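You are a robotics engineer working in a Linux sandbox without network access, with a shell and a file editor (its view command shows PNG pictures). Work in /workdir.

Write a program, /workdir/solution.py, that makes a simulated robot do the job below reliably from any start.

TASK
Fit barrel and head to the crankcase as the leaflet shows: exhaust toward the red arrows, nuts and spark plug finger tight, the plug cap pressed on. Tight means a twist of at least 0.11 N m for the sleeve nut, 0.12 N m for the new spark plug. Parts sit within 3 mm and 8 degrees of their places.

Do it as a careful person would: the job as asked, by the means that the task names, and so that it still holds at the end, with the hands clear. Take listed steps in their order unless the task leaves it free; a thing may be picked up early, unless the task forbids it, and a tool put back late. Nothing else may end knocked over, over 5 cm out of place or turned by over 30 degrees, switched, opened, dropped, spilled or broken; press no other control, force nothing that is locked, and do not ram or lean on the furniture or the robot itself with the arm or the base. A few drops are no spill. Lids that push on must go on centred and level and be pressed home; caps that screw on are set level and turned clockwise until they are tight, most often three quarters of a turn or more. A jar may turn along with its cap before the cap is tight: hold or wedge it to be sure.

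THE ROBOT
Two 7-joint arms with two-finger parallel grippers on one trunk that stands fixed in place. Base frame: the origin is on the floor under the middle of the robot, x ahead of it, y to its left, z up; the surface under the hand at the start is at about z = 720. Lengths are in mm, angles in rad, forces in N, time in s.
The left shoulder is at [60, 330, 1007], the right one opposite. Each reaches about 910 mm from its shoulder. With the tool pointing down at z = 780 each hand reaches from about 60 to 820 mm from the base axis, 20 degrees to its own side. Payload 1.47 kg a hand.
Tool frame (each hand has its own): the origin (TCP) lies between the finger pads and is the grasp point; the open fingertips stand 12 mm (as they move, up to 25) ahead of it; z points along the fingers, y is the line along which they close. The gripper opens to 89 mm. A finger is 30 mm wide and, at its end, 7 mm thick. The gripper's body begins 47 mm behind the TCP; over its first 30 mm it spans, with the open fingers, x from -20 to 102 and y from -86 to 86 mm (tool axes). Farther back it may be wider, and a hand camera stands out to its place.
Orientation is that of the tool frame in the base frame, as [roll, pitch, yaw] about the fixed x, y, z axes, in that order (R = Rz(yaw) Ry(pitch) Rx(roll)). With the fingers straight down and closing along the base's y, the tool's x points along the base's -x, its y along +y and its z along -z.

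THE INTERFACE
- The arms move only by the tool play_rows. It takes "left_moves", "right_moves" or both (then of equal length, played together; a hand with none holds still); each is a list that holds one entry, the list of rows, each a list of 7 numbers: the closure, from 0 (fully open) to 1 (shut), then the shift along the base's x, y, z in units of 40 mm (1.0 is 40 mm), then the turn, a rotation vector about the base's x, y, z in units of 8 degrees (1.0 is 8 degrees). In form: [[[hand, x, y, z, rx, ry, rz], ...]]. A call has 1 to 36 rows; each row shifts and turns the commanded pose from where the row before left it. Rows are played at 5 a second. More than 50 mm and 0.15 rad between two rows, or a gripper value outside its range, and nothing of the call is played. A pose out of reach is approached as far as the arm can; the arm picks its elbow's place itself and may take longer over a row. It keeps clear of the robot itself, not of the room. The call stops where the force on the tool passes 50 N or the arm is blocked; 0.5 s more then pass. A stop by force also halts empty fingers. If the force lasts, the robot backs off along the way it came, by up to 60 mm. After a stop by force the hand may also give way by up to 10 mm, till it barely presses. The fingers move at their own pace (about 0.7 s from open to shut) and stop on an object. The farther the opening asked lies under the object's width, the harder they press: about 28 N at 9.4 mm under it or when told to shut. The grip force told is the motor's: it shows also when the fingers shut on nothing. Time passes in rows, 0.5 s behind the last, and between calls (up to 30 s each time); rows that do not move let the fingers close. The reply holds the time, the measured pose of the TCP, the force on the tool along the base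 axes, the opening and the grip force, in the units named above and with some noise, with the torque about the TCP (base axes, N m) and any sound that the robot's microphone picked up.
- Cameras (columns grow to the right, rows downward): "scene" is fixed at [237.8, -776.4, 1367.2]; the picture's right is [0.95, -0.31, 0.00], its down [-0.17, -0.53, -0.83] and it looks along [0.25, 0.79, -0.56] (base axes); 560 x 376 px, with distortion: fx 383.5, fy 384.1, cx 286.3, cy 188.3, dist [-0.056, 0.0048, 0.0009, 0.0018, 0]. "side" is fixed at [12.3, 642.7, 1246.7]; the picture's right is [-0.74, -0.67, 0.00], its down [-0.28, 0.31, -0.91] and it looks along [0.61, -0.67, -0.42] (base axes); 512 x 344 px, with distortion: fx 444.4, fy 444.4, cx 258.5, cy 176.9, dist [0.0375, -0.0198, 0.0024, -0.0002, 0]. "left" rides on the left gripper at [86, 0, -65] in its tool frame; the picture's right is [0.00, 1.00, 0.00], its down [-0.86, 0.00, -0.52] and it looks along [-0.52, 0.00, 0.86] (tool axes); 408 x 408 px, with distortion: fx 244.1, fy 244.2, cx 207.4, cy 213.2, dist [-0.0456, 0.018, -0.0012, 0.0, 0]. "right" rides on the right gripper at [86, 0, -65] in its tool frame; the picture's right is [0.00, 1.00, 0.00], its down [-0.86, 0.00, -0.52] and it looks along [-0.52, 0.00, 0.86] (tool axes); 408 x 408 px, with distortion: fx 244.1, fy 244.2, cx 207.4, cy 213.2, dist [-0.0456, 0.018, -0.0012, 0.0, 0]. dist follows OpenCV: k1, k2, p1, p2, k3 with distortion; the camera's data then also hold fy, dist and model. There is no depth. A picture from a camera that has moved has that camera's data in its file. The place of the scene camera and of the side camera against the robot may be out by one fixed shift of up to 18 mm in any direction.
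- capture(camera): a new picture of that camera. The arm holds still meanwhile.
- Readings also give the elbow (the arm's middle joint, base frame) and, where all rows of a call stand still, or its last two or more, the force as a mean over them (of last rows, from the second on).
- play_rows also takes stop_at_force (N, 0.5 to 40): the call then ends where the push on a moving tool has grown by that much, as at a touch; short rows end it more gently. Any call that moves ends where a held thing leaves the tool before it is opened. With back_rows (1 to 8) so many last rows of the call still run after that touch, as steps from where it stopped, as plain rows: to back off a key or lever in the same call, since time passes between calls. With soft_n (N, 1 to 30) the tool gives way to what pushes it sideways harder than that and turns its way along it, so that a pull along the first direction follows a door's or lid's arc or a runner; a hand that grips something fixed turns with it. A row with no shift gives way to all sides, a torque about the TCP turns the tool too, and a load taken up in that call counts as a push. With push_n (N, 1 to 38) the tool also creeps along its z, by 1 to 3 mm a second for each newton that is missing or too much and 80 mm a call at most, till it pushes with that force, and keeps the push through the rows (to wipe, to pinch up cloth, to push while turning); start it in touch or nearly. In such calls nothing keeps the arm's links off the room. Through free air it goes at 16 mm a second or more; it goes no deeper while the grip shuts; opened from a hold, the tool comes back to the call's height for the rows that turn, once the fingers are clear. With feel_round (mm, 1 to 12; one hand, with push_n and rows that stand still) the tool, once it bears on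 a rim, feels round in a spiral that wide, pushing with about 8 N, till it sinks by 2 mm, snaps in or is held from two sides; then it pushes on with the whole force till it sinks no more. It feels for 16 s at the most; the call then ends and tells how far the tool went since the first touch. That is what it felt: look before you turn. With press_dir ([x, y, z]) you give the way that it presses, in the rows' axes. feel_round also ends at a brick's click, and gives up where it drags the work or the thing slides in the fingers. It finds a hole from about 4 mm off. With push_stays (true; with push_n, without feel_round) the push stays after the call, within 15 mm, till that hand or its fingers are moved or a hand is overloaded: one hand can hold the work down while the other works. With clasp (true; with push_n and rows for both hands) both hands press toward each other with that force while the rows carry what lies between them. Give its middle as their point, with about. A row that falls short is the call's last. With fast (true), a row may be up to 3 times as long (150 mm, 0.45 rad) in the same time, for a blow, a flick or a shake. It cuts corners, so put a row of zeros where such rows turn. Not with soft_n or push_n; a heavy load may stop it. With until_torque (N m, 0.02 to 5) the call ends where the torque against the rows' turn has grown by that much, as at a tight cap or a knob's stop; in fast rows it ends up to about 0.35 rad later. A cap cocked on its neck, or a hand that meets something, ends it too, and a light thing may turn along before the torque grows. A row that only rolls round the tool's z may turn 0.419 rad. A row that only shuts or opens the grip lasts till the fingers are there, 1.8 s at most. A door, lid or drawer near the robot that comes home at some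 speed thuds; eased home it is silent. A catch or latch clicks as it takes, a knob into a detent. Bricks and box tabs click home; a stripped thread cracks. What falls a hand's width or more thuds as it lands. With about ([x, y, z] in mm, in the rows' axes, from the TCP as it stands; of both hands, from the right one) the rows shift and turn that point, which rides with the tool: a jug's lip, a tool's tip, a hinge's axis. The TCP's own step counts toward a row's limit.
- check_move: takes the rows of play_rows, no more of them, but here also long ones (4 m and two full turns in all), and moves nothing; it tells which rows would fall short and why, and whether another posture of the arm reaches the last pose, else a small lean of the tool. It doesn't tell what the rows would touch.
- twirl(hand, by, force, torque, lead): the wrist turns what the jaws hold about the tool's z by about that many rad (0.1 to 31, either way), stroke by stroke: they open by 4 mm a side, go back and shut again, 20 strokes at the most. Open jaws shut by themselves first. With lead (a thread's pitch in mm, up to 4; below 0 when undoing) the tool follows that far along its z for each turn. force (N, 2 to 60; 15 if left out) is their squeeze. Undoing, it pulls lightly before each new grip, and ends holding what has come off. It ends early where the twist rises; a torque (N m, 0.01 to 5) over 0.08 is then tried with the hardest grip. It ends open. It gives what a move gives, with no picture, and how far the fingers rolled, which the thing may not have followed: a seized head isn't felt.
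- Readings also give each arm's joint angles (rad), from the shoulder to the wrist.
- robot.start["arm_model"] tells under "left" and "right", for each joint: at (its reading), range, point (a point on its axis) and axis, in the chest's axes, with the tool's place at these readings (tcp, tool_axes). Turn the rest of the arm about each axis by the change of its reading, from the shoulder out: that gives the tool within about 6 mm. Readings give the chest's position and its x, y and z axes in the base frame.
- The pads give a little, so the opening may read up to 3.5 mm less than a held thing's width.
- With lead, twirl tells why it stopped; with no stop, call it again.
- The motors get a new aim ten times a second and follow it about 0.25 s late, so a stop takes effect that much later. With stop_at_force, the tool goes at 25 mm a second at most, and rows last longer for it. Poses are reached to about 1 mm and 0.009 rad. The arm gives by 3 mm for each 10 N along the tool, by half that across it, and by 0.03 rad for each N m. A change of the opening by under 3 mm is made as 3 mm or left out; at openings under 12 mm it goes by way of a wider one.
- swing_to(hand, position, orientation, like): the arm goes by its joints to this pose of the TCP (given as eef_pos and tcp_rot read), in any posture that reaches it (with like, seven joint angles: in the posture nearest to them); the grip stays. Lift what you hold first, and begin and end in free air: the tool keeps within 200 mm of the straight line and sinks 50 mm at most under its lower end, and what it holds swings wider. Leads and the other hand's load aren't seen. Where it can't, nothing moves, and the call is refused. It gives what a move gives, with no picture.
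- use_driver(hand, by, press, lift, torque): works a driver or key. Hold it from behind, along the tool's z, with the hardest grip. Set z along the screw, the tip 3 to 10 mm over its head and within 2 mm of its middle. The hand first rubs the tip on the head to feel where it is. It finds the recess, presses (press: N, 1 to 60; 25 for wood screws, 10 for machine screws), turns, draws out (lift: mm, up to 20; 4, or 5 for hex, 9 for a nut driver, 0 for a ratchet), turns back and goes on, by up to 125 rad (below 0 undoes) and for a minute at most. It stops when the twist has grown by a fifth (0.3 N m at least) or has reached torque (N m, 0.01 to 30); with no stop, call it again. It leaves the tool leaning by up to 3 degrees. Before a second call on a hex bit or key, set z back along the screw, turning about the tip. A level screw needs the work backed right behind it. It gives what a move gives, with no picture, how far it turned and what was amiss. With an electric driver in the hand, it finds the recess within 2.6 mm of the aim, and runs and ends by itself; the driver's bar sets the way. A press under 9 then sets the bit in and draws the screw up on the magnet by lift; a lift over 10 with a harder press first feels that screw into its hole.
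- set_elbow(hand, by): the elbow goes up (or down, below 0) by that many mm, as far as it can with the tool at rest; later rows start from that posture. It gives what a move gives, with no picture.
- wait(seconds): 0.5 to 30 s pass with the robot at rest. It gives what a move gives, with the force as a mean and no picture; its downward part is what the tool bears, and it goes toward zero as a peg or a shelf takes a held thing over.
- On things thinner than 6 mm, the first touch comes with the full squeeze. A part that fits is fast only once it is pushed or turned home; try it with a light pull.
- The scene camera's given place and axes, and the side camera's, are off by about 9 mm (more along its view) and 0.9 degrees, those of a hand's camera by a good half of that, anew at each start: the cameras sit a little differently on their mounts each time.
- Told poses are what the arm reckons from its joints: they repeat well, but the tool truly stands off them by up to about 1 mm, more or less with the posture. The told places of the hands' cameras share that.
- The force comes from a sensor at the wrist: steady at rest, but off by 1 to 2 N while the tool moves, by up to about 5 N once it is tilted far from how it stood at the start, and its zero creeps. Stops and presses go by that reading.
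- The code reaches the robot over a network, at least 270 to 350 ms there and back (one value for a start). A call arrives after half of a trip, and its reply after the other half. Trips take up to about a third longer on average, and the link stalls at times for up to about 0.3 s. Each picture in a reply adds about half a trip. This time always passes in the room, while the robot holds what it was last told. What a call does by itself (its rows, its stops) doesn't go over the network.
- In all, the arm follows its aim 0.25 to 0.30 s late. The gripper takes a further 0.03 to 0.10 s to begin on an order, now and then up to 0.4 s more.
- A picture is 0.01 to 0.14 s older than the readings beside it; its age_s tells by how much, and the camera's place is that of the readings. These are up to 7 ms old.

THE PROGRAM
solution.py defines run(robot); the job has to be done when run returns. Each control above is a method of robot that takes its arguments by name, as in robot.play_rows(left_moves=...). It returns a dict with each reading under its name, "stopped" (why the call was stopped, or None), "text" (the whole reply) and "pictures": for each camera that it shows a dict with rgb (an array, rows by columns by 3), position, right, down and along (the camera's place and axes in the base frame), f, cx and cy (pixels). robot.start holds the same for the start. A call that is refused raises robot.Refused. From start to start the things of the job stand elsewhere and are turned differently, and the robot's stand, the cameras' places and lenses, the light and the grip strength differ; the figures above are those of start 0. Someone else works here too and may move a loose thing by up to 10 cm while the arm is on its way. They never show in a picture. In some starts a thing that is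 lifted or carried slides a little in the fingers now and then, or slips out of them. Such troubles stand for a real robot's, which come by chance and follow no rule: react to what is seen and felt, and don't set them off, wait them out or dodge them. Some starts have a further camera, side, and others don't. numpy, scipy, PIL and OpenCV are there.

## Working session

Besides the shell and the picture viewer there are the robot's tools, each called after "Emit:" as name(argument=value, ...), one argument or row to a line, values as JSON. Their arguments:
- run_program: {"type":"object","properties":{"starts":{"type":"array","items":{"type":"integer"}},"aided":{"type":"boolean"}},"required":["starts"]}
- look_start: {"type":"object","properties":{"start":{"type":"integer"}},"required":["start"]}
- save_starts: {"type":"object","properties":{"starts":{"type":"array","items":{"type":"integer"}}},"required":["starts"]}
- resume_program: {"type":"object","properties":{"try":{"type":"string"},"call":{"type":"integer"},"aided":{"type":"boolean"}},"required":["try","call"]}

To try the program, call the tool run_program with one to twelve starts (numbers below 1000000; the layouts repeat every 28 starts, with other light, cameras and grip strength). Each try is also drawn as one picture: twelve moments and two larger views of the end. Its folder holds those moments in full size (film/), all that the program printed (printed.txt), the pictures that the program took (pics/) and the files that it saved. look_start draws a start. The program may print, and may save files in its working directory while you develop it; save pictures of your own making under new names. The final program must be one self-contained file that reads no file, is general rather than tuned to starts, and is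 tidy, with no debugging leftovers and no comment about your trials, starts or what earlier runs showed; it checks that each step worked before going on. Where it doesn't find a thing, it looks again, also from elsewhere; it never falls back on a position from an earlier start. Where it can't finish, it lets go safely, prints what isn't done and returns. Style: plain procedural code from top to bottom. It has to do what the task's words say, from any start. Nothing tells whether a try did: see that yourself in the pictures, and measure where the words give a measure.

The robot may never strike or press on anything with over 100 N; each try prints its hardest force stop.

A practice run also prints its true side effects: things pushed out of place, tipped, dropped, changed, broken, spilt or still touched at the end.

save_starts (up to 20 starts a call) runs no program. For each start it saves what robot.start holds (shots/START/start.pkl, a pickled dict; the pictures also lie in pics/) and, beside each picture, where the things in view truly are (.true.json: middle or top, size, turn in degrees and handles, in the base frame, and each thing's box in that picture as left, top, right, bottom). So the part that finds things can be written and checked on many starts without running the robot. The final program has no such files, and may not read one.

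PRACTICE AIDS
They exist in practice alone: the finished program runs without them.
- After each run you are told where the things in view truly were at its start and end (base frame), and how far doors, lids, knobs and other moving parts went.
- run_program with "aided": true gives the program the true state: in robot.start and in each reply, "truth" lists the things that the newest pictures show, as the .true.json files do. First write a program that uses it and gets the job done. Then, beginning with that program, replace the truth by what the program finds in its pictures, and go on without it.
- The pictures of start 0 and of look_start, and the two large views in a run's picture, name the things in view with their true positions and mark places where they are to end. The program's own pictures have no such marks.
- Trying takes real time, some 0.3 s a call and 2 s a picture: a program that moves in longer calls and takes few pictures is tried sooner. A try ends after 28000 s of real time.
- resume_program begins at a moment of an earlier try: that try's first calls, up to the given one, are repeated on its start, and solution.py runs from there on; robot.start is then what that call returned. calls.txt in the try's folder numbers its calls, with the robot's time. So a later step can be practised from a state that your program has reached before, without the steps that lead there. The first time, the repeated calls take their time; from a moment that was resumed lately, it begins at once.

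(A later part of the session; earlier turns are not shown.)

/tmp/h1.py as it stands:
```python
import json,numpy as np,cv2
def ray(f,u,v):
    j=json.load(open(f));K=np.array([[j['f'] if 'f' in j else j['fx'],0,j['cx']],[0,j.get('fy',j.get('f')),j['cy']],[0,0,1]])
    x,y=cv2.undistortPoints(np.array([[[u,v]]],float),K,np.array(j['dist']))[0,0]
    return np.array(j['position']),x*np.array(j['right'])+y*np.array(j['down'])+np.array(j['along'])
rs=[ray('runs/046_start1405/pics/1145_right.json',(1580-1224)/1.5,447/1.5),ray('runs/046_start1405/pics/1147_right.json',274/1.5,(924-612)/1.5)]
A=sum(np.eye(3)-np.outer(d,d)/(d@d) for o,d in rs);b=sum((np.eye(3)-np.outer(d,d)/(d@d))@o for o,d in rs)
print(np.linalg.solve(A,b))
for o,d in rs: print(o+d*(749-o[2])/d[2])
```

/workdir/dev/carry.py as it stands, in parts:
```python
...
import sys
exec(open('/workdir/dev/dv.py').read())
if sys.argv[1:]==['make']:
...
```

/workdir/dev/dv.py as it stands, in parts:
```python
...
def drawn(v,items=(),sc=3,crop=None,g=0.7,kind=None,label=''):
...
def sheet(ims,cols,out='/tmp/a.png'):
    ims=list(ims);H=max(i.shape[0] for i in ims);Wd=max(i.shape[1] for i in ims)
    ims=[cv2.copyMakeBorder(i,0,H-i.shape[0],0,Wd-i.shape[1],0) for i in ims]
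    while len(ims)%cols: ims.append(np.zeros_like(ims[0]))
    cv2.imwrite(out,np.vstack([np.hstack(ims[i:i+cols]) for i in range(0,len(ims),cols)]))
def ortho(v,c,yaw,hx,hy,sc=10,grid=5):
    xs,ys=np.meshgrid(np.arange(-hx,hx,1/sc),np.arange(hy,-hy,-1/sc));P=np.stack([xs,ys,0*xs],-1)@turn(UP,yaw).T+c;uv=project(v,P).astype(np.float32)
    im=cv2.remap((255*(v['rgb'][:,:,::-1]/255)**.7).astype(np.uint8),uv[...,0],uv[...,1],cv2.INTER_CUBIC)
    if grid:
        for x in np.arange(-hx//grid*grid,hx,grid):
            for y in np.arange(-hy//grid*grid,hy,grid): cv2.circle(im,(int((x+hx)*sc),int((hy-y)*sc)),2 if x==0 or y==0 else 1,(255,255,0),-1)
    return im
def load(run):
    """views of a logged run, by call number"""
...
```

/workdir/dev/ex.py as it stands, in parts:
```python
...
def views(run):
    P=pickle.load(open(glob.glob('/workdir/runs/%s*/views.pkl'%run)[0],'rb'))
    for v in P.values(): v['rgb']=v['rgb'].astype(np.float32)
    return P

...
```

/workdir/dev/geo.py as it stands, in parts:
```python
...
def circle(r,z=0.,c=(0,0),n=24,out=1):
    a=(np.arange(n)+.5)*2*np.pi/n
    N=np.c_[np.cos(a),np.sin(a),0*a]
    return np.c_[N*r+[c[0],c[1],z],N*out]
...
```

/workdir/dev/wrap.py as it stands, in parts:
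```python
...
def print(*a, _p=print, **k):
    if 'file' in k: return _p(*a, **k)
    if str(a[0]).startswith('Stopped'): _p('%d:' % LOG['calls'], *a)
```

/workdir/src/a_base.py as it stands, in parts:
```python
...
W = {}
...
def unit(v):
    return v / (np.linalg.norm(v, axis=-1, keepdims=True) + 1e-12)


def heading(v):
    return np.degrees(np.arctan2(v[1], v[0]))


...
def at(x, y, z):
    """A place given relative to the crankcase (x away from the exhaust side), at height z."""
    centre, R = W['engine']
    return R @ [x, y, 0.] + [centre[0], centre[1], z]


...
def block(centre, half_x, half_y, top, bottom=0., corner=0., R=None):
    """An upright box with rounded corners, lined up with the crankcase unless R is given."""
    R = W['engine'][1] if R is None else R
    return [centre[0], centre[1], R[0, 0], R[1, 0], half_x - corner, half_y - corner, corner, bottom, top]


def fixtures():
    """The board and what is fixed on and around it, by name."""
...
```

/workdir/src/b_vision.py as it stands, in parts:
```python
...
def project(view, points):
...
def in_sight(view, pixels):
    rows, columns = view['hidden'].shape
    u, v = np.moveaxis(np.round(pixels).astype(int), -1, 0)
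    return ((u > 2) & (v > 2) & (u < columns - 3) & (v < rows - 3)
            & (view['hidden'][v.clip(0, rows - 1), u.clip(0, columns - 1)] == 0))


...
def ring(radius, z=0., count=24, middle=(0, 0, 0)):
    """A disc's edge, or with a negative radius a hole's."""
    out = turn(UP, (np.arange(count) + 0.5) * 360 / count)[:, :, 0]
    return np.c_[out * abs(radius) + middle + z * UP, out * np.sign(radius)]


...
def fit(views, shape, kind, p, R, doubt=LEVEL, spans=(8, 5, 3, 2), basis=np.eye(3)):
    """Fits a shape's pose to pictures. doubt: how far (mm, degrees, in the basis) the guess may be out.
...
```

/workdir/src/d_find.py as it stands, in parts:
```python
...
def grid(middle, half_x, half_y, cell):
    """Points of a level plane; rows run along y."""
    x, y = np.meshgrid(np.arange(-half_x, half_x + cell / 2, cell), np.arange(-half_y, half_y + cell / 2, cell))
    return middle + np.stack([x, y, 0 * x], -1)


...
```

```bash
cd /workdir; cat >> /tmp/h1.py <<'E'
rs=[ray('runs/046_start1405/pics/1145_right.json',(1546-1224)/1.5,375/1.5),ray('runs/046_start1405/pics/1147_right.json',322/1.5,(988-612)/1.5)]
A=sum(np.eye(3)-np.outer(d,d)/(d@d) for o,d in rs);b=sum((np.eye(3)-np.outer(d,d)/(d@d))@o for o,d in rs)
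print('nut',np.linalg.solve(A,b))
E
python /tmp/h1.py; cat shots/5/pics/*scene.true.json 2>/dev/null | head -c 3000; ls shots/5 shots/5/pics; grep -rn "holder" dev/*.py | head; cat dev/wrap.py
```

```text
[ 476.87446424 -111.81507653  751.95870086]
[ 476.66174082 -105.82296405  749.        ]
[ 478.40764393 -115.12381574  749.        ]
nut [ 464.45656101 -146.45494317  744.73582383]
{"time_s": 0.0, "things": [{"name": "base gasket", "centre": [613.0, 260.0, 745.0], "size": [80.0, 80.0, 2.0], "yaw": -90.0, "tilt": 0, "foot_top_z": [744.0, 745.0], "box": [242, 184, 271, 203]}, {"name": "cylinder barrel", "centre": [410.0, 251.0, 773.0], "size": [90.0, 115.0, 83.0], "yaw": -70.0, "tilt": 0, "foot_top_z": [732.0, 815.0], "box": [166, 177, 219, 227]}, {"name": "head gasket", "centre": [613.0, 375.0, 745.0], "size": [76.0, 76.0, 2.0], "yaw": -90.0, "tilt": 0, "foot_top_z": [744.0, 745.0], "box": [221, 171, 258, 186]}, {"name": "finned head", "centre": [413.0, 422.0, 751.0], "size": [90.0, 90.0, 38.0], "yaw": 149.0, "tilt": 0, "foot_top_z": [732.0, 770.0], "box": [144, 178, 181, 204]}, {"name": "washer", "centre": [613.0, -85.0, 743.0], "size": [17.0, 17.0, 2.0], "yaw": -90.0, "tilt": 0, "foot_top_z": [742.0, 744.0], "box": [353, 253, 361, 259]}, {"name": "washer", "centre": [613.0, -135.0, 743.0], "size": [17.0, 17.0, 2.0], "yaw": -90.0, "tilt": 0, "foot_top_z": [742.0, 744.0], "box": [371, 264, 380, 270]}, {"name": "washer", "centre": [613.0, -185.0, 743.0], "size": [17.0, 17.0, 2.0], "yaw": -90.0, "tilt": 0, "foot_top_z": [742.0, 744.0], "box": [390, 277, 399, 284]}, {"name": "washer", "centre": [613.0, -235.0, 743.0], "size": [17.0, 17.0, 2.0], "yaw": -90.0, "tilt": 0, "foot_top_z": [742.0, 744.0], "box": [411, 291, 421, 298]}, {"name": "sleeve nut", "centre": [465.0, -147.0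, 739.0], "size": [14.0, 16.0, 34.0], "yaw": 110.0, "tilt": 90, "foot_top_z": [732.0, 746.0], "box": [312, 292, 326, 312]}, {"name": "sleeve nut", "centre": [671.0, 50.0, 739.0], "size": [14.0, 16.0, 34.0], "yaw": 16.0, "tilt": 90, "foot_top_z": [732.0, 746.0], "box": [329, 215, 339, 228]}, {"name": "sleeve nut", "centre": [664.0, -153.0, 739.0], "size": [14.0, 16.0, 34.0], "yaw": -171.0, "tilt": 90, "foot_top_z": [732.0, 746.0], "box": [391, 258, 410, 271]}, {"name": "sleeve nut", "centre": [429.0, 62.0, 739.0], "size": [14.0, 16.0, 34.0], "yaw": -5.0, "tilt": 90, "foot_top_z": [732.0, 746.0], "box": [232, 247, 247, 262]}, {"name": "new spark plug", "centre": [575.0, -65.0, 742.0], "size": [21.0, 24.0, 67.0], "yaw": -34.0, "tilt": 90, "foot_top_z": [732.0, 753.0], "box": [319, 252, 353, 264]}, {"name": "plug cap", "centre": [558.0, -285.0, 742.0], "size": [20.0, 20.0, 52.0], "yaw": -131.0, "tilt": 90, "foot_top_z": [732.0, 752.0], "box": [408, 308, 426, 336]}, {"name": "crankcase", "centre": [543.0, 75.0, 835.0], "size": [180.0, 150.0, 206.0], "yaw": -90.0, "tilt": 0, "foot_top_z": [732.0, 938.0], "box": [231, 141, 335, 268]}, {"name": "leaflet", "centre": [786.0, 272.0, 995.0], "size": [420.0, 136.0, 290.0], "yaw": -92.0, "tilt": 0, "foot_top_z": [850.0, 1140.0], "box": [252, 19, 390, 171]}]}shots/5:
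pics
start.pkl

shots/5/pics:
000_left.json
000_left.png
000_left.true.json
000_right.json
000_right.png
000_right.true.json
000_scene.json
000_scene.png
000_scene.true.json
000_side.json
000_side.png
000_side.true.json
dev/final_a.py:176:             'holder': block(at(-57, -180, 0), 12, 12, 749, corner=12)}
dev/final_a.py:897:    """Whether a gasket or washer is off its holder, so that only fingertips pressed onto the top can catch its edge."""


# ======================================================== development logging
import pickle, sys, time, traceback, os
LOG = dict(views=[], calls=0, t0=time.process_time(), quiet=0)
def fmt(x):
    if isinstance(x, np.ndarray): return '[' + ' '.join('%.1f' % v for v in x).replace('-0.0', '0').replace('.0', '') + ']'
    return '%.2f' % x if isinstance(x, (float, np.floating)) else x
def log(*a):
    with open('log.txt', 'a') as f:
        print(LOG['calls'], '%.0f' % W['now'].get('clock', 0), *map(fmt, a), file=f)
SKIP = ('call', '_call', 'play', 'move', 'must_move', 'shift', 'swing', 'go', '<listcomp>', '<lambda>', '<genexpr>', 'install', '_install', 'do_job', 'fetch', 'examine', 'measure_load_', 'fit', 'look')
def where(n=3):
    return '<'.join([f.name for f in reversed(traceback.extract_stack()[:-2]) if f.name not in SKIP][:n]).split('<run')[0]
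def state():
    return {k: v for k, v in W.items() if k not in ('robot', 'now')}
def look(camera):
    r = W['robot'].capture(camera=camera); v = as_view(r['pictures'][camera], camera if camera in HANDS else None); LOG['calls'] += 1
    LOG['views'].append(dict({k: x for k, x in v.items() if k not in ('rgb', 'hidden')}, call=LOG['calls'], camera=camera, where=where(4), truth=r.get('truth'),
                             held=pickle.loads(pickle.dumps(W['held'])), engine=W.get('engine'), exhaust=W.get('exhaust'), loose=pickle.loads(pickle.dumps(W['loose'])), wanted=list(W['wanted'])))
    v['call'] = LOG['calls']; LOG['truth'] = r.get('truth')
    pickle.dump(dict(views=LOG['views'], mount=W['mount'], wood=W['wood']), open('views.pkl', 'wb'))
    log('look', camera[0], where(), r.get('heard', ''))
    return v
_call = call
def call(name, **k):
    LOG['calls'] += 1
    try:
        s = _call(name, **k)
    except Trouble as e:
        LOG['calls'] -= 1; raise
    h = k.get('hand') or ('left' if 'left_moves' in k else 'right'); r = W['now']
    why = (s or '').replace('stopped in', '').replace('the force on the tool changed by as much as was asked', 'FORCE').replace('the torque grew by the amount asked', 'TORQUE').replace('(%s hand)' % h, '').split('; the comm')[0][:120]
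    log('.', h[0], pose(h)[0], felt(h), r[h + '_wrist_torque'][2], 'w%.1f/%.0f' % (opening(h), r[h + '_grip_force']), where(2), why)
    if r.get('heard'): log('HEARD', r['heard'])
    return s
_fit = fit
def fit(views, shape, kind, p, R, *a, **k):
    out = _fit(views, shape, kind, p, R, *a, **k)
    if LOG['quiet']: LOG['fits'].append(out[2])
    elif 'mount_from' not in where():
        log('fit', kind, len(views), out[0], 'by', out[0] - p, np.degrees(rotvec(out[1] @ R.T)), float(out[2]), where(1))
    return out
_ml = measure_load
def measure_load(*a):
    LOG.update(quiet=1, fits=[]); p, R = load_pose()
    try: v = _ml(*a)
    finally: LOG['quiet'] = 0
    q, Q = load_pose(); things = LOG['truth'] or []
    things = things['things'] if isinstance(things, dict) else things
    t = min([t for t in things if W['held']['kind'] in t['name']], key=lambda t: np.linalg.norm(t['centre'] - q), default=None)
    log('load', W['held']['kind'], q, 'tilt %.0f' % np.degrees(np.arccos(min(Q[2, 2], 1))), 'by', q - p, np.degrees(rotvec(Q @ R.T)), float(LOG['fits'][0]), float(max(LOG['fits'][1:], default=0)),
        *(['TRUE', t['centre'] - q, t['tilt']] if t else []))
    return v
_mff = mount_from_fingers
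def mount_from_fingers(v):
    out = _mff(v); log('mount', out[0], float(out[2])); return out
def Trouble_init(self, *a):
    Exception.__init__(self, *a); log('TROUBLE', *a, where(4))
Trouble.__init__ = Trouble_init
class DevStop(Exception): pass
def checkpoint(name): pass
_install = install
def install(name, place):
    if name == STOP: raise DevStop()
    if not W['shuffle']:
        os.makedirs('cp', exist_ok=True); pickle.dump(dict(state(), calls=LOG['calls']), open('cp/%03d.pkl' % LOG['calls'], 'wb'))
    try: _install(name, place)
    except (ValueError, IndexError):
        log('CRASH caught', traceback.format_exc()); raise
    log('DONE', name, 'cpu %.0f' % (time.process_time() - LOG['t0']))
_recover = recover
def recover(*a):
    os.makedirs('cp', exist_ok=True); pickle.dump(dict(state(), calls=LOG['calls']), open('cp/%03d.pkl' % LOG['calls'], 'wb'))
    try: return _recover(*a)
    except (ValueError, IndexError):
        log('CRASH caught', traceback.format_exc()); raise

RESUME = STOP = None
_run = run
def run(robot):
    if 'tweak' in globals(): tweak(robot)
    if not RESUME:
        try: return _run(robot)
        except DevStop: return finish()
        except Exception as e:
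            log('CRASH', traceback.format_exc()); return print('Stopped by crash', repr(e)[:80])
    import base64, zlib
    begin(robot); W.update(pickle.loads(zlib.decompress(base64.b64decode(RESUME)))); LOG['calls'] = W.pop('calls')
    try: do_job()
    except (Trouble, DevStop) as e: print('Stopped', e)
    finish()
def print(*a, _p=print, **k):
    if 'file' in k: return _p(*a, **k)
    if str(a[0]).startswith('Stopped'): _p('%d:' % LOG['calls'], *a)
```

```bash
cd /workdir; cat > /tmp/h2.py <<'E'
exec(open('/workdir/dev/dv.py').read())
done={}
for d in sorted(glob.glob('runs/0*_start*/views.pkl'),reverse=True):
    run=d.split('/')[1];s=int(run.split('start')[1]);L=s%28
    if L in done: continue
    try: V=load(run)
    except Exception as e: continue
    best=None
    for c,v in V.items():
        if not v['hand'] or not v.get('exhaust') is not None or v['held']: continue
        W['engine']=v['engine'];p=at(-60,-183,749)
        if not in_sight(v,project(v,grid(p,20,20,10))).all(): continue
        dist=np.linalg.norm(v['place']-p);steep=unit(v['place']-p)[2]
        sc=steep**8/dist
        if best is None or sc>best[0]: best=(sc,v)
    if best:
        v=best[1];W['engine']=v['engine']
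        im=ortho(v,at(-57,-180,749),heading(W['engine'][1][:,0]),30,30,4,10)
        cv2.circle(im,(120,120),48,(0,0,255),1)
        cv2.putText(im,'%d s%d %.2f'%(L,s,unit(v['place']-at(-57,-180,749))[2]),(4,16),0,0.5,(0,255,255),1);done[L]=im
    if len(done)==28: break
sheet([done[k] for k in sorted(done)],7)
E
time python /tmp/h2.py
```

```text
real	0m29.397s
user	0m24.546s
sys	0m1.545s
```

View /tmp/a.png

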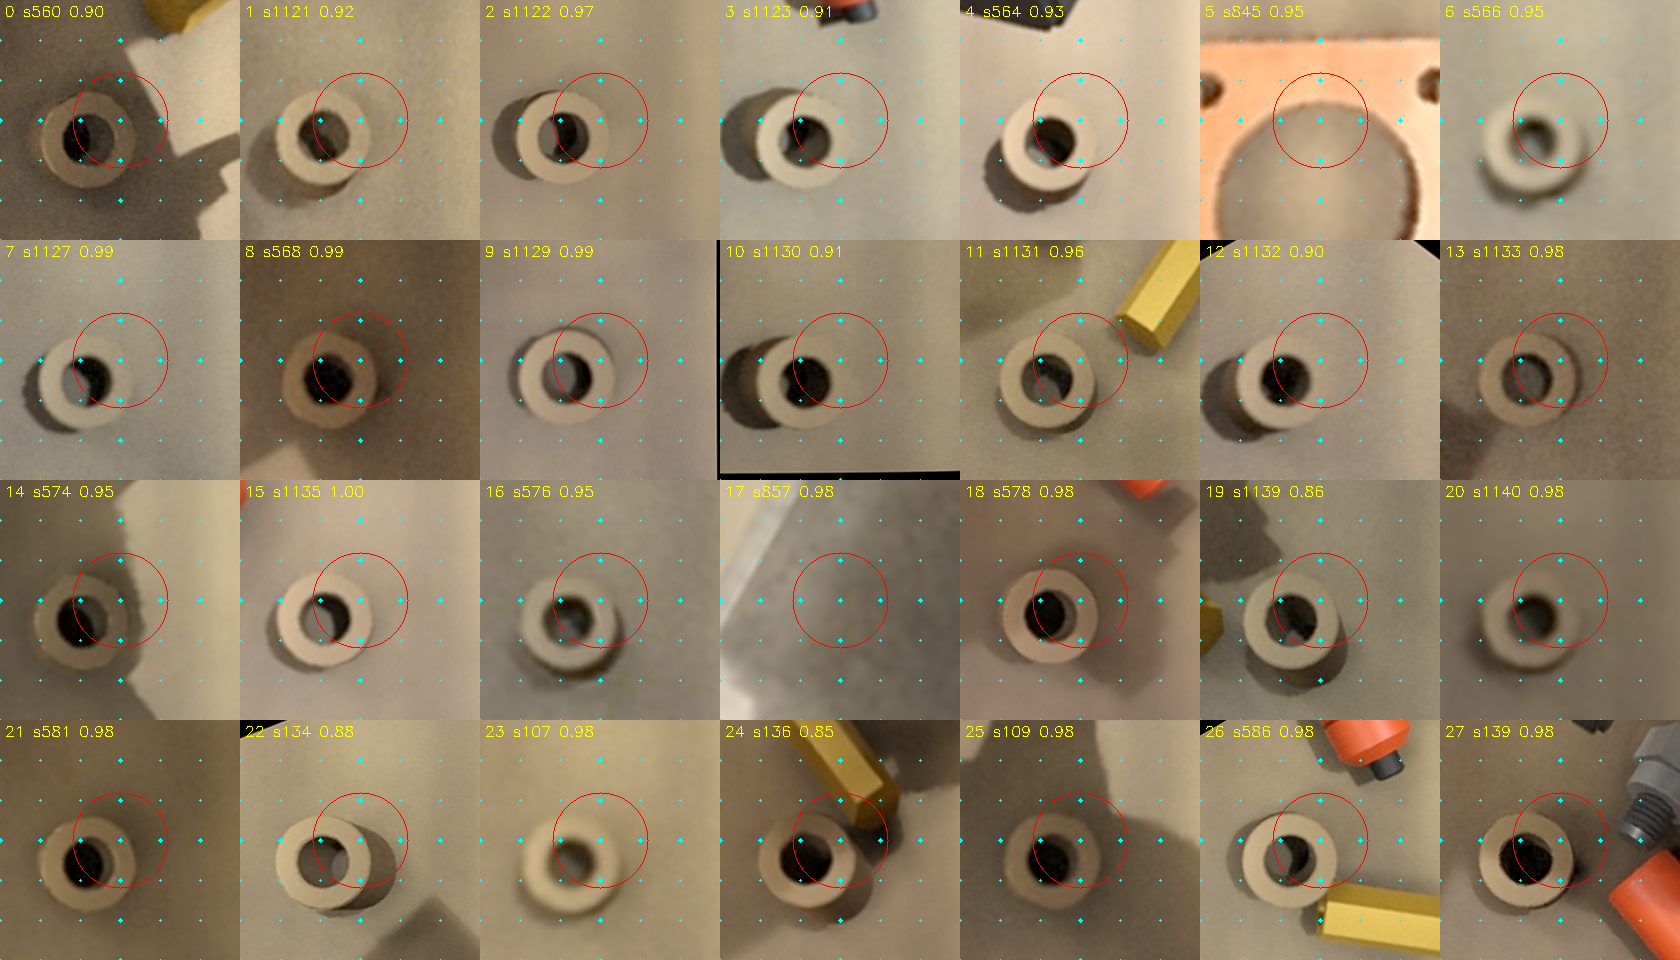

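```bash
cd /workdir; grep -n "^def ring" -A12 src/b_vision.py; grep -n "^def fit" -A45 src/b_vision.py; grep -n "^def channel" -A22 src/b_vision.py
```

```text
105:def ring(radius, z=0., count=24, middle=(0, 0, 0)):
106-    """A disc's edge, or with a negative radius a hole's."""
107-    out = turn(UP, (np.arange(count) + 0.5) * 360 / count)[:, :, 0]
108-    return np.c_[out * abs(radius) + middle + z * UP, out * np.sign(radius)]
109-
110-
111-def rectangle(half_x, half_y, corner, z=0., count=10):
112-    edges = []
113-    for k, (a, b) in enumerate([(half_x, half_y), (half_y, half_x)] * 2):
114-        side = line([a, corner - b + 1, z], [a, b - corner - 1, z], [1, 0, 0], count)
115-        if corner:
116-            side = np.vstack([side, ring(corner, z, 12, (a - corner, b - corner, 0))[:3]])
117-        edges.append((side.reshape(-1, 3) @ turn(UP, 90 * k).T).reshape(-1, 6))
194:def fit(views, shape, kind, p, R, doubt=LEVEL, spans=(8, 5, 3, 2), basis=np.eye(3)):
195-    """Fits a shape's pose to pictures. doubt: how far (mm, degrees, in the basis) the guess may be out.
196-
197-    Returns the place, the axes and the share of the outline in sight that lies on edges."""
198-    free = np.flatnonzero(doubt)
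199-    doubt, x = np.array(doubt, float)[free], np.zeros(len(free))
200-
201-    def moved(x):
202-        full = np.zeros(6)
203-        full[free] = x
204-        return p + basis @ full[:3], Rotation.from_rotvec(basis @ np.radians(full[3:])).as_matrix() @ R
205-
206-    def misses(x):
207-        place, axes = moved(x)
208-        return np.concatenate([((project(view, points @ axes.T + place) - found) * normals).sum(1)
209-                               for view, (points, normals, found, _) in zip(views, pairs)])
210-
211-    for span in spans:
212-        pairs = [match(view, shape, kind, *moved(x), span) for view in views]
213-        if sum(len(pair[0]) for pair in pairs) < 8:
214-            return (*moved(x), 0.)
215-        for _ in range(4):
216-            miss = misses(x)
217-            J = np.array([misses(x + 0.02 * step) - miss for step in np.eye(len(x))]).T / 0.02
218-            weight = 1 / (1 + (miss / max(span / 5, 0.4)) ** 2)
219-            x = x - np.linalg.solve(J.T * weight @ J + np.diag(1 / doubt ** 2), J.T * weight @ miss + x / doubt ** 2)
220-    return (*moved(x), (np.abs(misses(x)) < 0.7).sum() / max(sum(pair[3] for pair in pairs), 12))
221-
222-
223-PLATE_EDGE = rectangle(75, 90, 0, count=25)
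224-PLATE_BODY = [np.array([(x, y, z) for x in (-75., 75.) for y in (-90, 90) for z in (-8, 0)])]
225-BARREL = np.vstack([rectangle(44.9, 44.9, 16), ring(-23.4, count=40), stud_holes()])
226-BARREL_BODY = [np.vstack([rectangle(*tier, 2)[:, :3] for tier in ((45, 45, 16, 0), (45, 45, 16, -58), (40, 40, 12, -72))]),
227-               prism([(26.8, -72), (26.8, -83)])]
228-BOSS = np.vstack([ring(13.7, 37.2, 40), ring(-7.15, 37.2, 30)])
229-HEAD = np.vstack([BOSS] + [fin(*sorted((s * 22, s * 43.7)), y, 27.6) for s in (1, -1) for y in (0, 7.96, -7.96)]
230-                 + [fin(a, b, s * y, z) for s in (1, -1) for a, b, y, z in (
231-                     (-19.8, 19.8, 15.9, 27.6), (34, 43.7, 15.9, 27.6), (-43.7, -34, 15.9, 27.6),
232-                     (-14.2, 14.2, 23.8, 27.6), (-15.2, 15.2, 32.8, 24.4), (-38, 38, 40.85, 24.4))])
233-WASHER = np.vstack([ring(8.4), ring(-4.4, count=16)])
234-NUT = [prism([(8.05, -17), (8.05, 17)], 6)]
235-PLUG = [prism([(5.2, -33.5), (5.3, -21.8)]), prism([(9.2, -21.8), (9.2, -14.8)]),
236-        prism([(12.1, -14.8), (12.1, -4.8)], 6), prism([(5.7, -4.8), (5.4, 24), (3.5, 26.3)]),
237-        prism([(2.4, 26), (2.4, 33.5)])]
238-CAP = [prism([(9.6, -22.9), (10, -21.5), (10, 19), (6.5, 22.9)])]
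239-INSULATOR = np.vstack([line([a, s * radius, 0], [b, s * radius, 0], [0, s, 0], count) for s in (1, -1)
70:def channel(view, kind):
71-    """An image in which things of one kind are bright; the board's wood, lit or shaded, is about nil."""
72-    if kind not in view:
73-        raw = np.moveaxis(view['rgb'], 2, 0)
74-        r, g, b = raw / W['wood'].get(view['hand'], WOOD)[:, None, None]
75-        glint = np.clip(2 * (raw[1] - 220), 0, 50) * np.clip((raw[1] - raw[2] - 30) / 20, 0, 1)
76-        view[kind] = {'light': lambda: 12 * np.sqrt(raw.mean(0)), 'white': lambda: 12 * np.sqrt(raw.min(0)),
77-                      'dark': lambda: -channel(view, 'light'), 'grey': lambda: (r + g + b) / 3,
78-                      'brass': lambda: (r + g) / 2 - b + glint, 'red': lambda: r - g, 'steel': lambda: b - r,
79-                      'green': lambda: 1.3 * g - r - 0.3 * b, 'orange': lambda: r - (g + b) / 2,
80-                      'metal': lambda: cv2.morphologyEx(360 * (b - r) / (r + g + b + 30), cv2.MORPH_CLOSE, np.ones((5, 5)))
81-                      }[kind]()
82-    return view[kind]
83-
84-
85-def seen(view, kind, points):
86-    return sample(channel(view, kind), project(view, points))
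87-
88-
89-def tint(view, kind, points):
90-    """A colour channel's share of the brightness at these points."""
91-    return seen(view, kind, points).mean() / (seen(view, 'grey', points).mean() + 3)
92-
```

```bash
cd /workdir; cat > /tmp/h3.py <<'E'
exec(open('/workdir/dev/dv.py').read())
def outline_pts(b):
    cx,cy,c,s,hx,hy,cr,bot,top=b
    a=np.radians(np.arange(0,361,5));x=np.sign(np.cos(a))*hx+cr*np.cos(a);y=np.sign(np.sin(a))*hy+cr*np.sin(a)
    return np.stack([cx+c*x-s*y,cy+s*x+c*y,0*x+top],1)
V=load('045_start1121');ims=[]
vs=[v for v in V.values() if v['hand'] and v.get('exhaust') is not None and 'survey' in v['where']][:6]
for v in vs:
    W['engine']=v['engine'];F=fixtures();F['holder']=block(at(-65.3,-185,0),12,12,749,corner=12)
    im=drawn(v,[],1.6)
    for n,b in F.items():
        if n.split()[0] in ('holder','jig','peg','rail','plate','board','case','shaft'):
            P=outline_pts(b);P=np.vstack([np.linspace(a,b_,6) for a,b_ in zip(P,P[1:])]);uv=project(v,P);ok=in_sight(v,uv)
            for (a,b_),o in zip((uv+.5)*1.6-.5,ok):
                if o: cv2.circle(im,(int(round(a)),int(round(b_))),0,(0,0,255),-1)
    ims.append(im)
sheet(ims,3)
E
python /tmp/h3.py
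```

```text
(no output)
```

View /tmp/a.png

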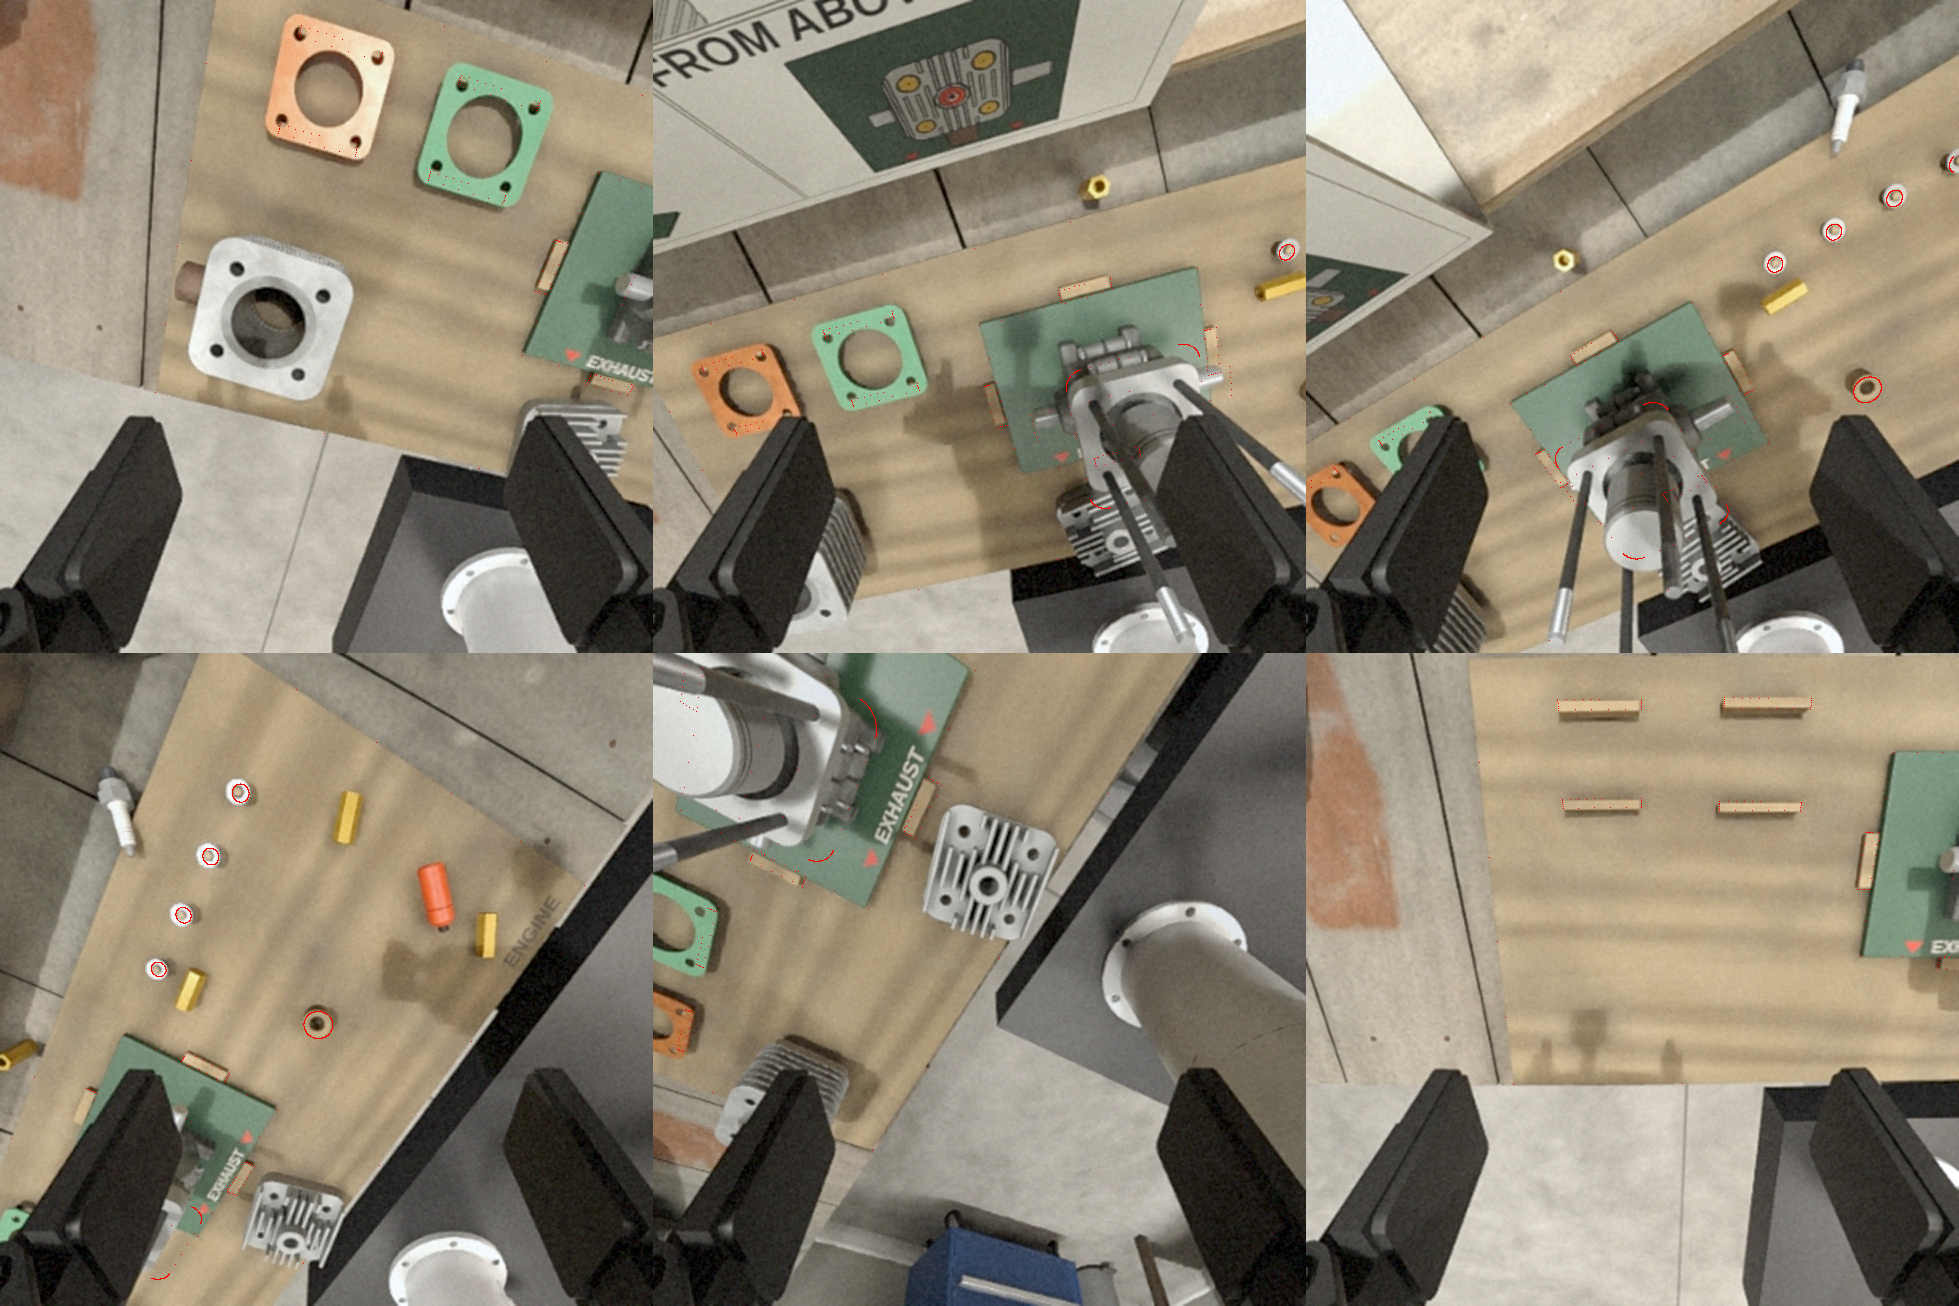

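```bash
cd /workdir; cat > /tmp/h4.py <<'E'
exec(open('/workdir/dev/dv.py').read())
S=np.vstack([ring(12),ring(-6,count=16)])
for s in (1121,1122,1123,1129,1130,1131,1132,1133,1135):
    V=load('045_start%d'%s);vs=[]
    for v in V.values():
        if v['hand'] and v.get('exhaust') is not None and not v['held']:
            W['engine']=v['engine'];p=at(-65,-185,749)
            if in_sight(v,project(v,grid(p,14,14,7))).all() and np.linalg.norm(v['place']-p)<260: vs.append(v)
    p,R,sc=fit(vs[:12],S,'light',p,np.eye(3),(3,3,5,0,0,0),(4,3,2))
    print(s,len(vs),(p-at(0,0,0))@W['engine'][1],round(sc,2))
E
python /tmp/h4.py; cat runs/046_start1427/printed.txt; wc -l runs/046_start1427/calls.txt
```

```text
1121 14 [ -65.68 -184.63  748.69] 0.41
1122 9 [ -65.81 -184.86  748.39] 0.35
1123 4 [ -65.2  -185.57  748.7 ] 0.44
1129 5 [ -65.54 -184.85  749.21] 0.42
1130 7 [ -65.13 -185.27  747.44] 0.42
1131 10 [ -65.59 -185.11  748.48] 0.46
1132 9 [ -66.04 -184.55  748.  ] 0.36
1133 5 [ -65.74 -185.27  749.02] 0.57
1135 7 [ -64.78 -185.37  748.36] 0.34
the plug is not where it was
the plug is not where it was
the plug is not where it was
the plug is not where it was
the plug is not where it was
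1196 runs/046_start1427/calls.txt
```

View /workdir/runs/046_start1427/film.png

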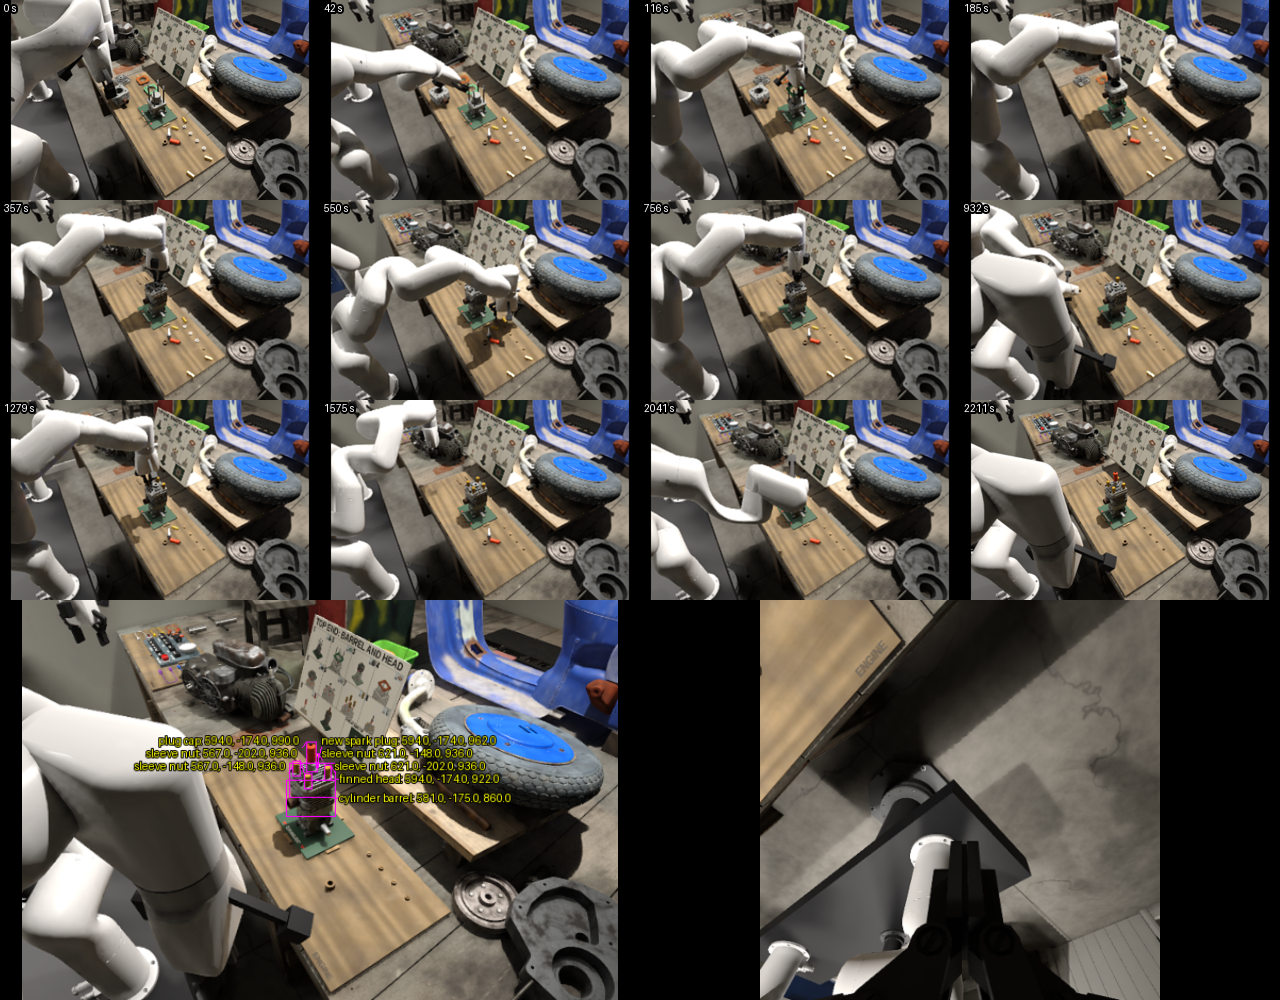

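```bash
cd /workdir; awk '$2>1640 && $2<2100' runs/046_start1427/calls.txt | awk '{printf "%s:%s ", $1, substr($4,1,1)}'; echo; ls runs/046_start1427/pics | grep png | sort -n | tail -75 | tr '\n' ' '; grep -c capture runs/046_start1427/calls.txt;  ls runs/046_start1427/pics | grep -c png
```

```text
873:s 874:c 875:s 876:c 877:s 878:s 879:s 880:c 881:p 882:s 883:s 884:p 885:c 886:p 887:p 888:s 889:s 890:p 891:c 892:s 893:c 894:s 895:c 896:s 897:c 898:s 899:c 900:s 901:s 902:s 903:c 904:s 905:c 906:p 907:s 908:s 909:s 910:p 911:c 912:p 913:p 914:s 915:s 916:p 917:c 918:s 919:c 920:s 921:s 922:c 923:s 924:c 925:s 926:c 927:s 928:s 929:s 930:s 931:c 932:s 933:s 934:s 935:s 936:c 937:p 938:s 939:s 940:p 941:c 942:p 943:p 944:s 945:s 946:p 947:c 948:s 949:c 950:s 951:s 952:c 953:s 954:c 955:s 956:c 957:s 958:c 959:s 960:s 961:s 962:p 963:c 964:p 965:s 966:s 967:s 968:p 969:c 970:p 971:p 972:p 973:p 974:p 975:p 976:p 977:s 978:s 979:s 980:p 981:p 982:p 983:p 984:p 985:p 986:p 987:p 988:s 989:s 990:s 991:s 992:s 993:c 994:s 995:s 996:s 997:s 998:p 999:c 1000:s 1001:s 1002:p 1003:s 1004:s 1005:p 1006:c 1007:p 1008:p 1009:p 1010:p 1011:p 1012:p 1013:p 1014:c 1015:p 1016:s 1017:s 1018:p 1019:c 1020:p 1021:p 1022:p 1023:p 1024:p 1025:p 1026:p 1027:p 1028:p 1029:p 1030:p 1031:p 1032:p 1033:p 1034:p 1035:p 1036:p 1037:p 1038:c 1039:p 1040:p 1041:p 1042:s 1043:s 1044:p 1045:s 1046:p 1047:p 1048:p 1049:p 1050:p 1051:p 1052:p 1053:p 1054:p 1055:p 1056:p 1057:p 1058:p 1059:p 1060:p 1061:p 1062:p 1063:p 1064:p 1065:p 1066:p 1067:p 1068:p 1069:p 1070:p 1071:p 1072:p 1073:p 1074:p 1075:p 1076:p 1077:p 1078:s 1079:s 1080:p 1081:c 1082:s 1083:c 1084:s 1085:c 1086:p 1087:s 1088:s 1089:p 1090:c 1091:p 1092:p 1093:p 1094:p 1095:p 1096:p 1097:p 1098:c 1099:p 1100:s 1101:s 1102:p 1103:c 1104:p 1105:p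 1106:p 1107:p 1108:p 1109:p 1110:p 1111:p 1112:p 1113:p 1114:p 1115:p 1116:p 1117:p 1118:p 1119:p 1120:p 
597_left.png 605_left.png 626_left.png 685_left.png 691_right.png 693_right.png 699_right.png 707_right.png 714_right.png 730_right.png 784_left.png 789_right.png 795_right.png 803_right.png 812_right.png 818_right.png 834_right.png 884_left.png 886_left.png 892_right.png 897_right.png 904_right.png 906_right.png 908_right.png 910_right.png 912_right.png 917_left.png 922_right.png 927_right.png 933_right.png 935_right.png 937_right.png 939_right.png 941_right.png 943_right.png 947_right.png 953_right.png 959_right.png 961_right.png 963_right.png 965_right.png 967_right.png 971_right.png 973_right.png 979_right.png 985_right.png 987_right.png 990_right.png 992_right.png 994_right.png 1000_left.png 1005_right.png 1010_right.png 1016_right.png 1018_right.png 1021_right.png 1023_right.png 1025_right.png 1027_right.png 1032_right.png 1038_right.png 1063_left.png 1069_right.png 1076_left.png 1084_left.png 1089_left.png 1109_left.png 1153_right.png 1155_right.png 1157_right.png 1162_right.png 1170_right.png 1175_right.png 1202_right.png 1267_left.png 145
149
```

```bash
cd /workdir; python - <<'E'
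from PIL import Image, ImageDraw
import glob,os
calls=[int(l.split()[0]) for l in open('runs/046_start1427/calls.txt') if 'capture' in l]
files=sorted([f for f in glob.glob('runs/046_start1427/pics/*.png') if not os.path.basename(f).startswith('000')],key=lambda f:int(os.path.basename(f).split('_')[0]))
m=dict(zip(calls,files));n=[c for c in calls if 820<c<975]
print(n)
S=Image.new('RGB',(330*6,330*((len(n)+5)//6)))
for i,c in enumerate(n):
    im=Image.open(m[c]).convert('RGB').resize((330,330),Image.LANCZOS);ImageDraw.Draw(im).text((4,4),'%d %s'%(c,os.path.basename(m[c])),fill=(255,255,0));S.paste(im,(330*(i%6),330*(i//6)))
S.save('/tmp/a.png')
E
```

```text
[826, 831, 837, 839, 841, 843, 845, 850, 855, 860, 866, 868, 870, 872, 874, 876, 880, 885, 891, 893, 895, 897, 899, 903, 905, 911, 917, 919, 922, 924, 926, 931, 936, 941, 947, 949, 952, 954, 956, 958, 963, 969]
```

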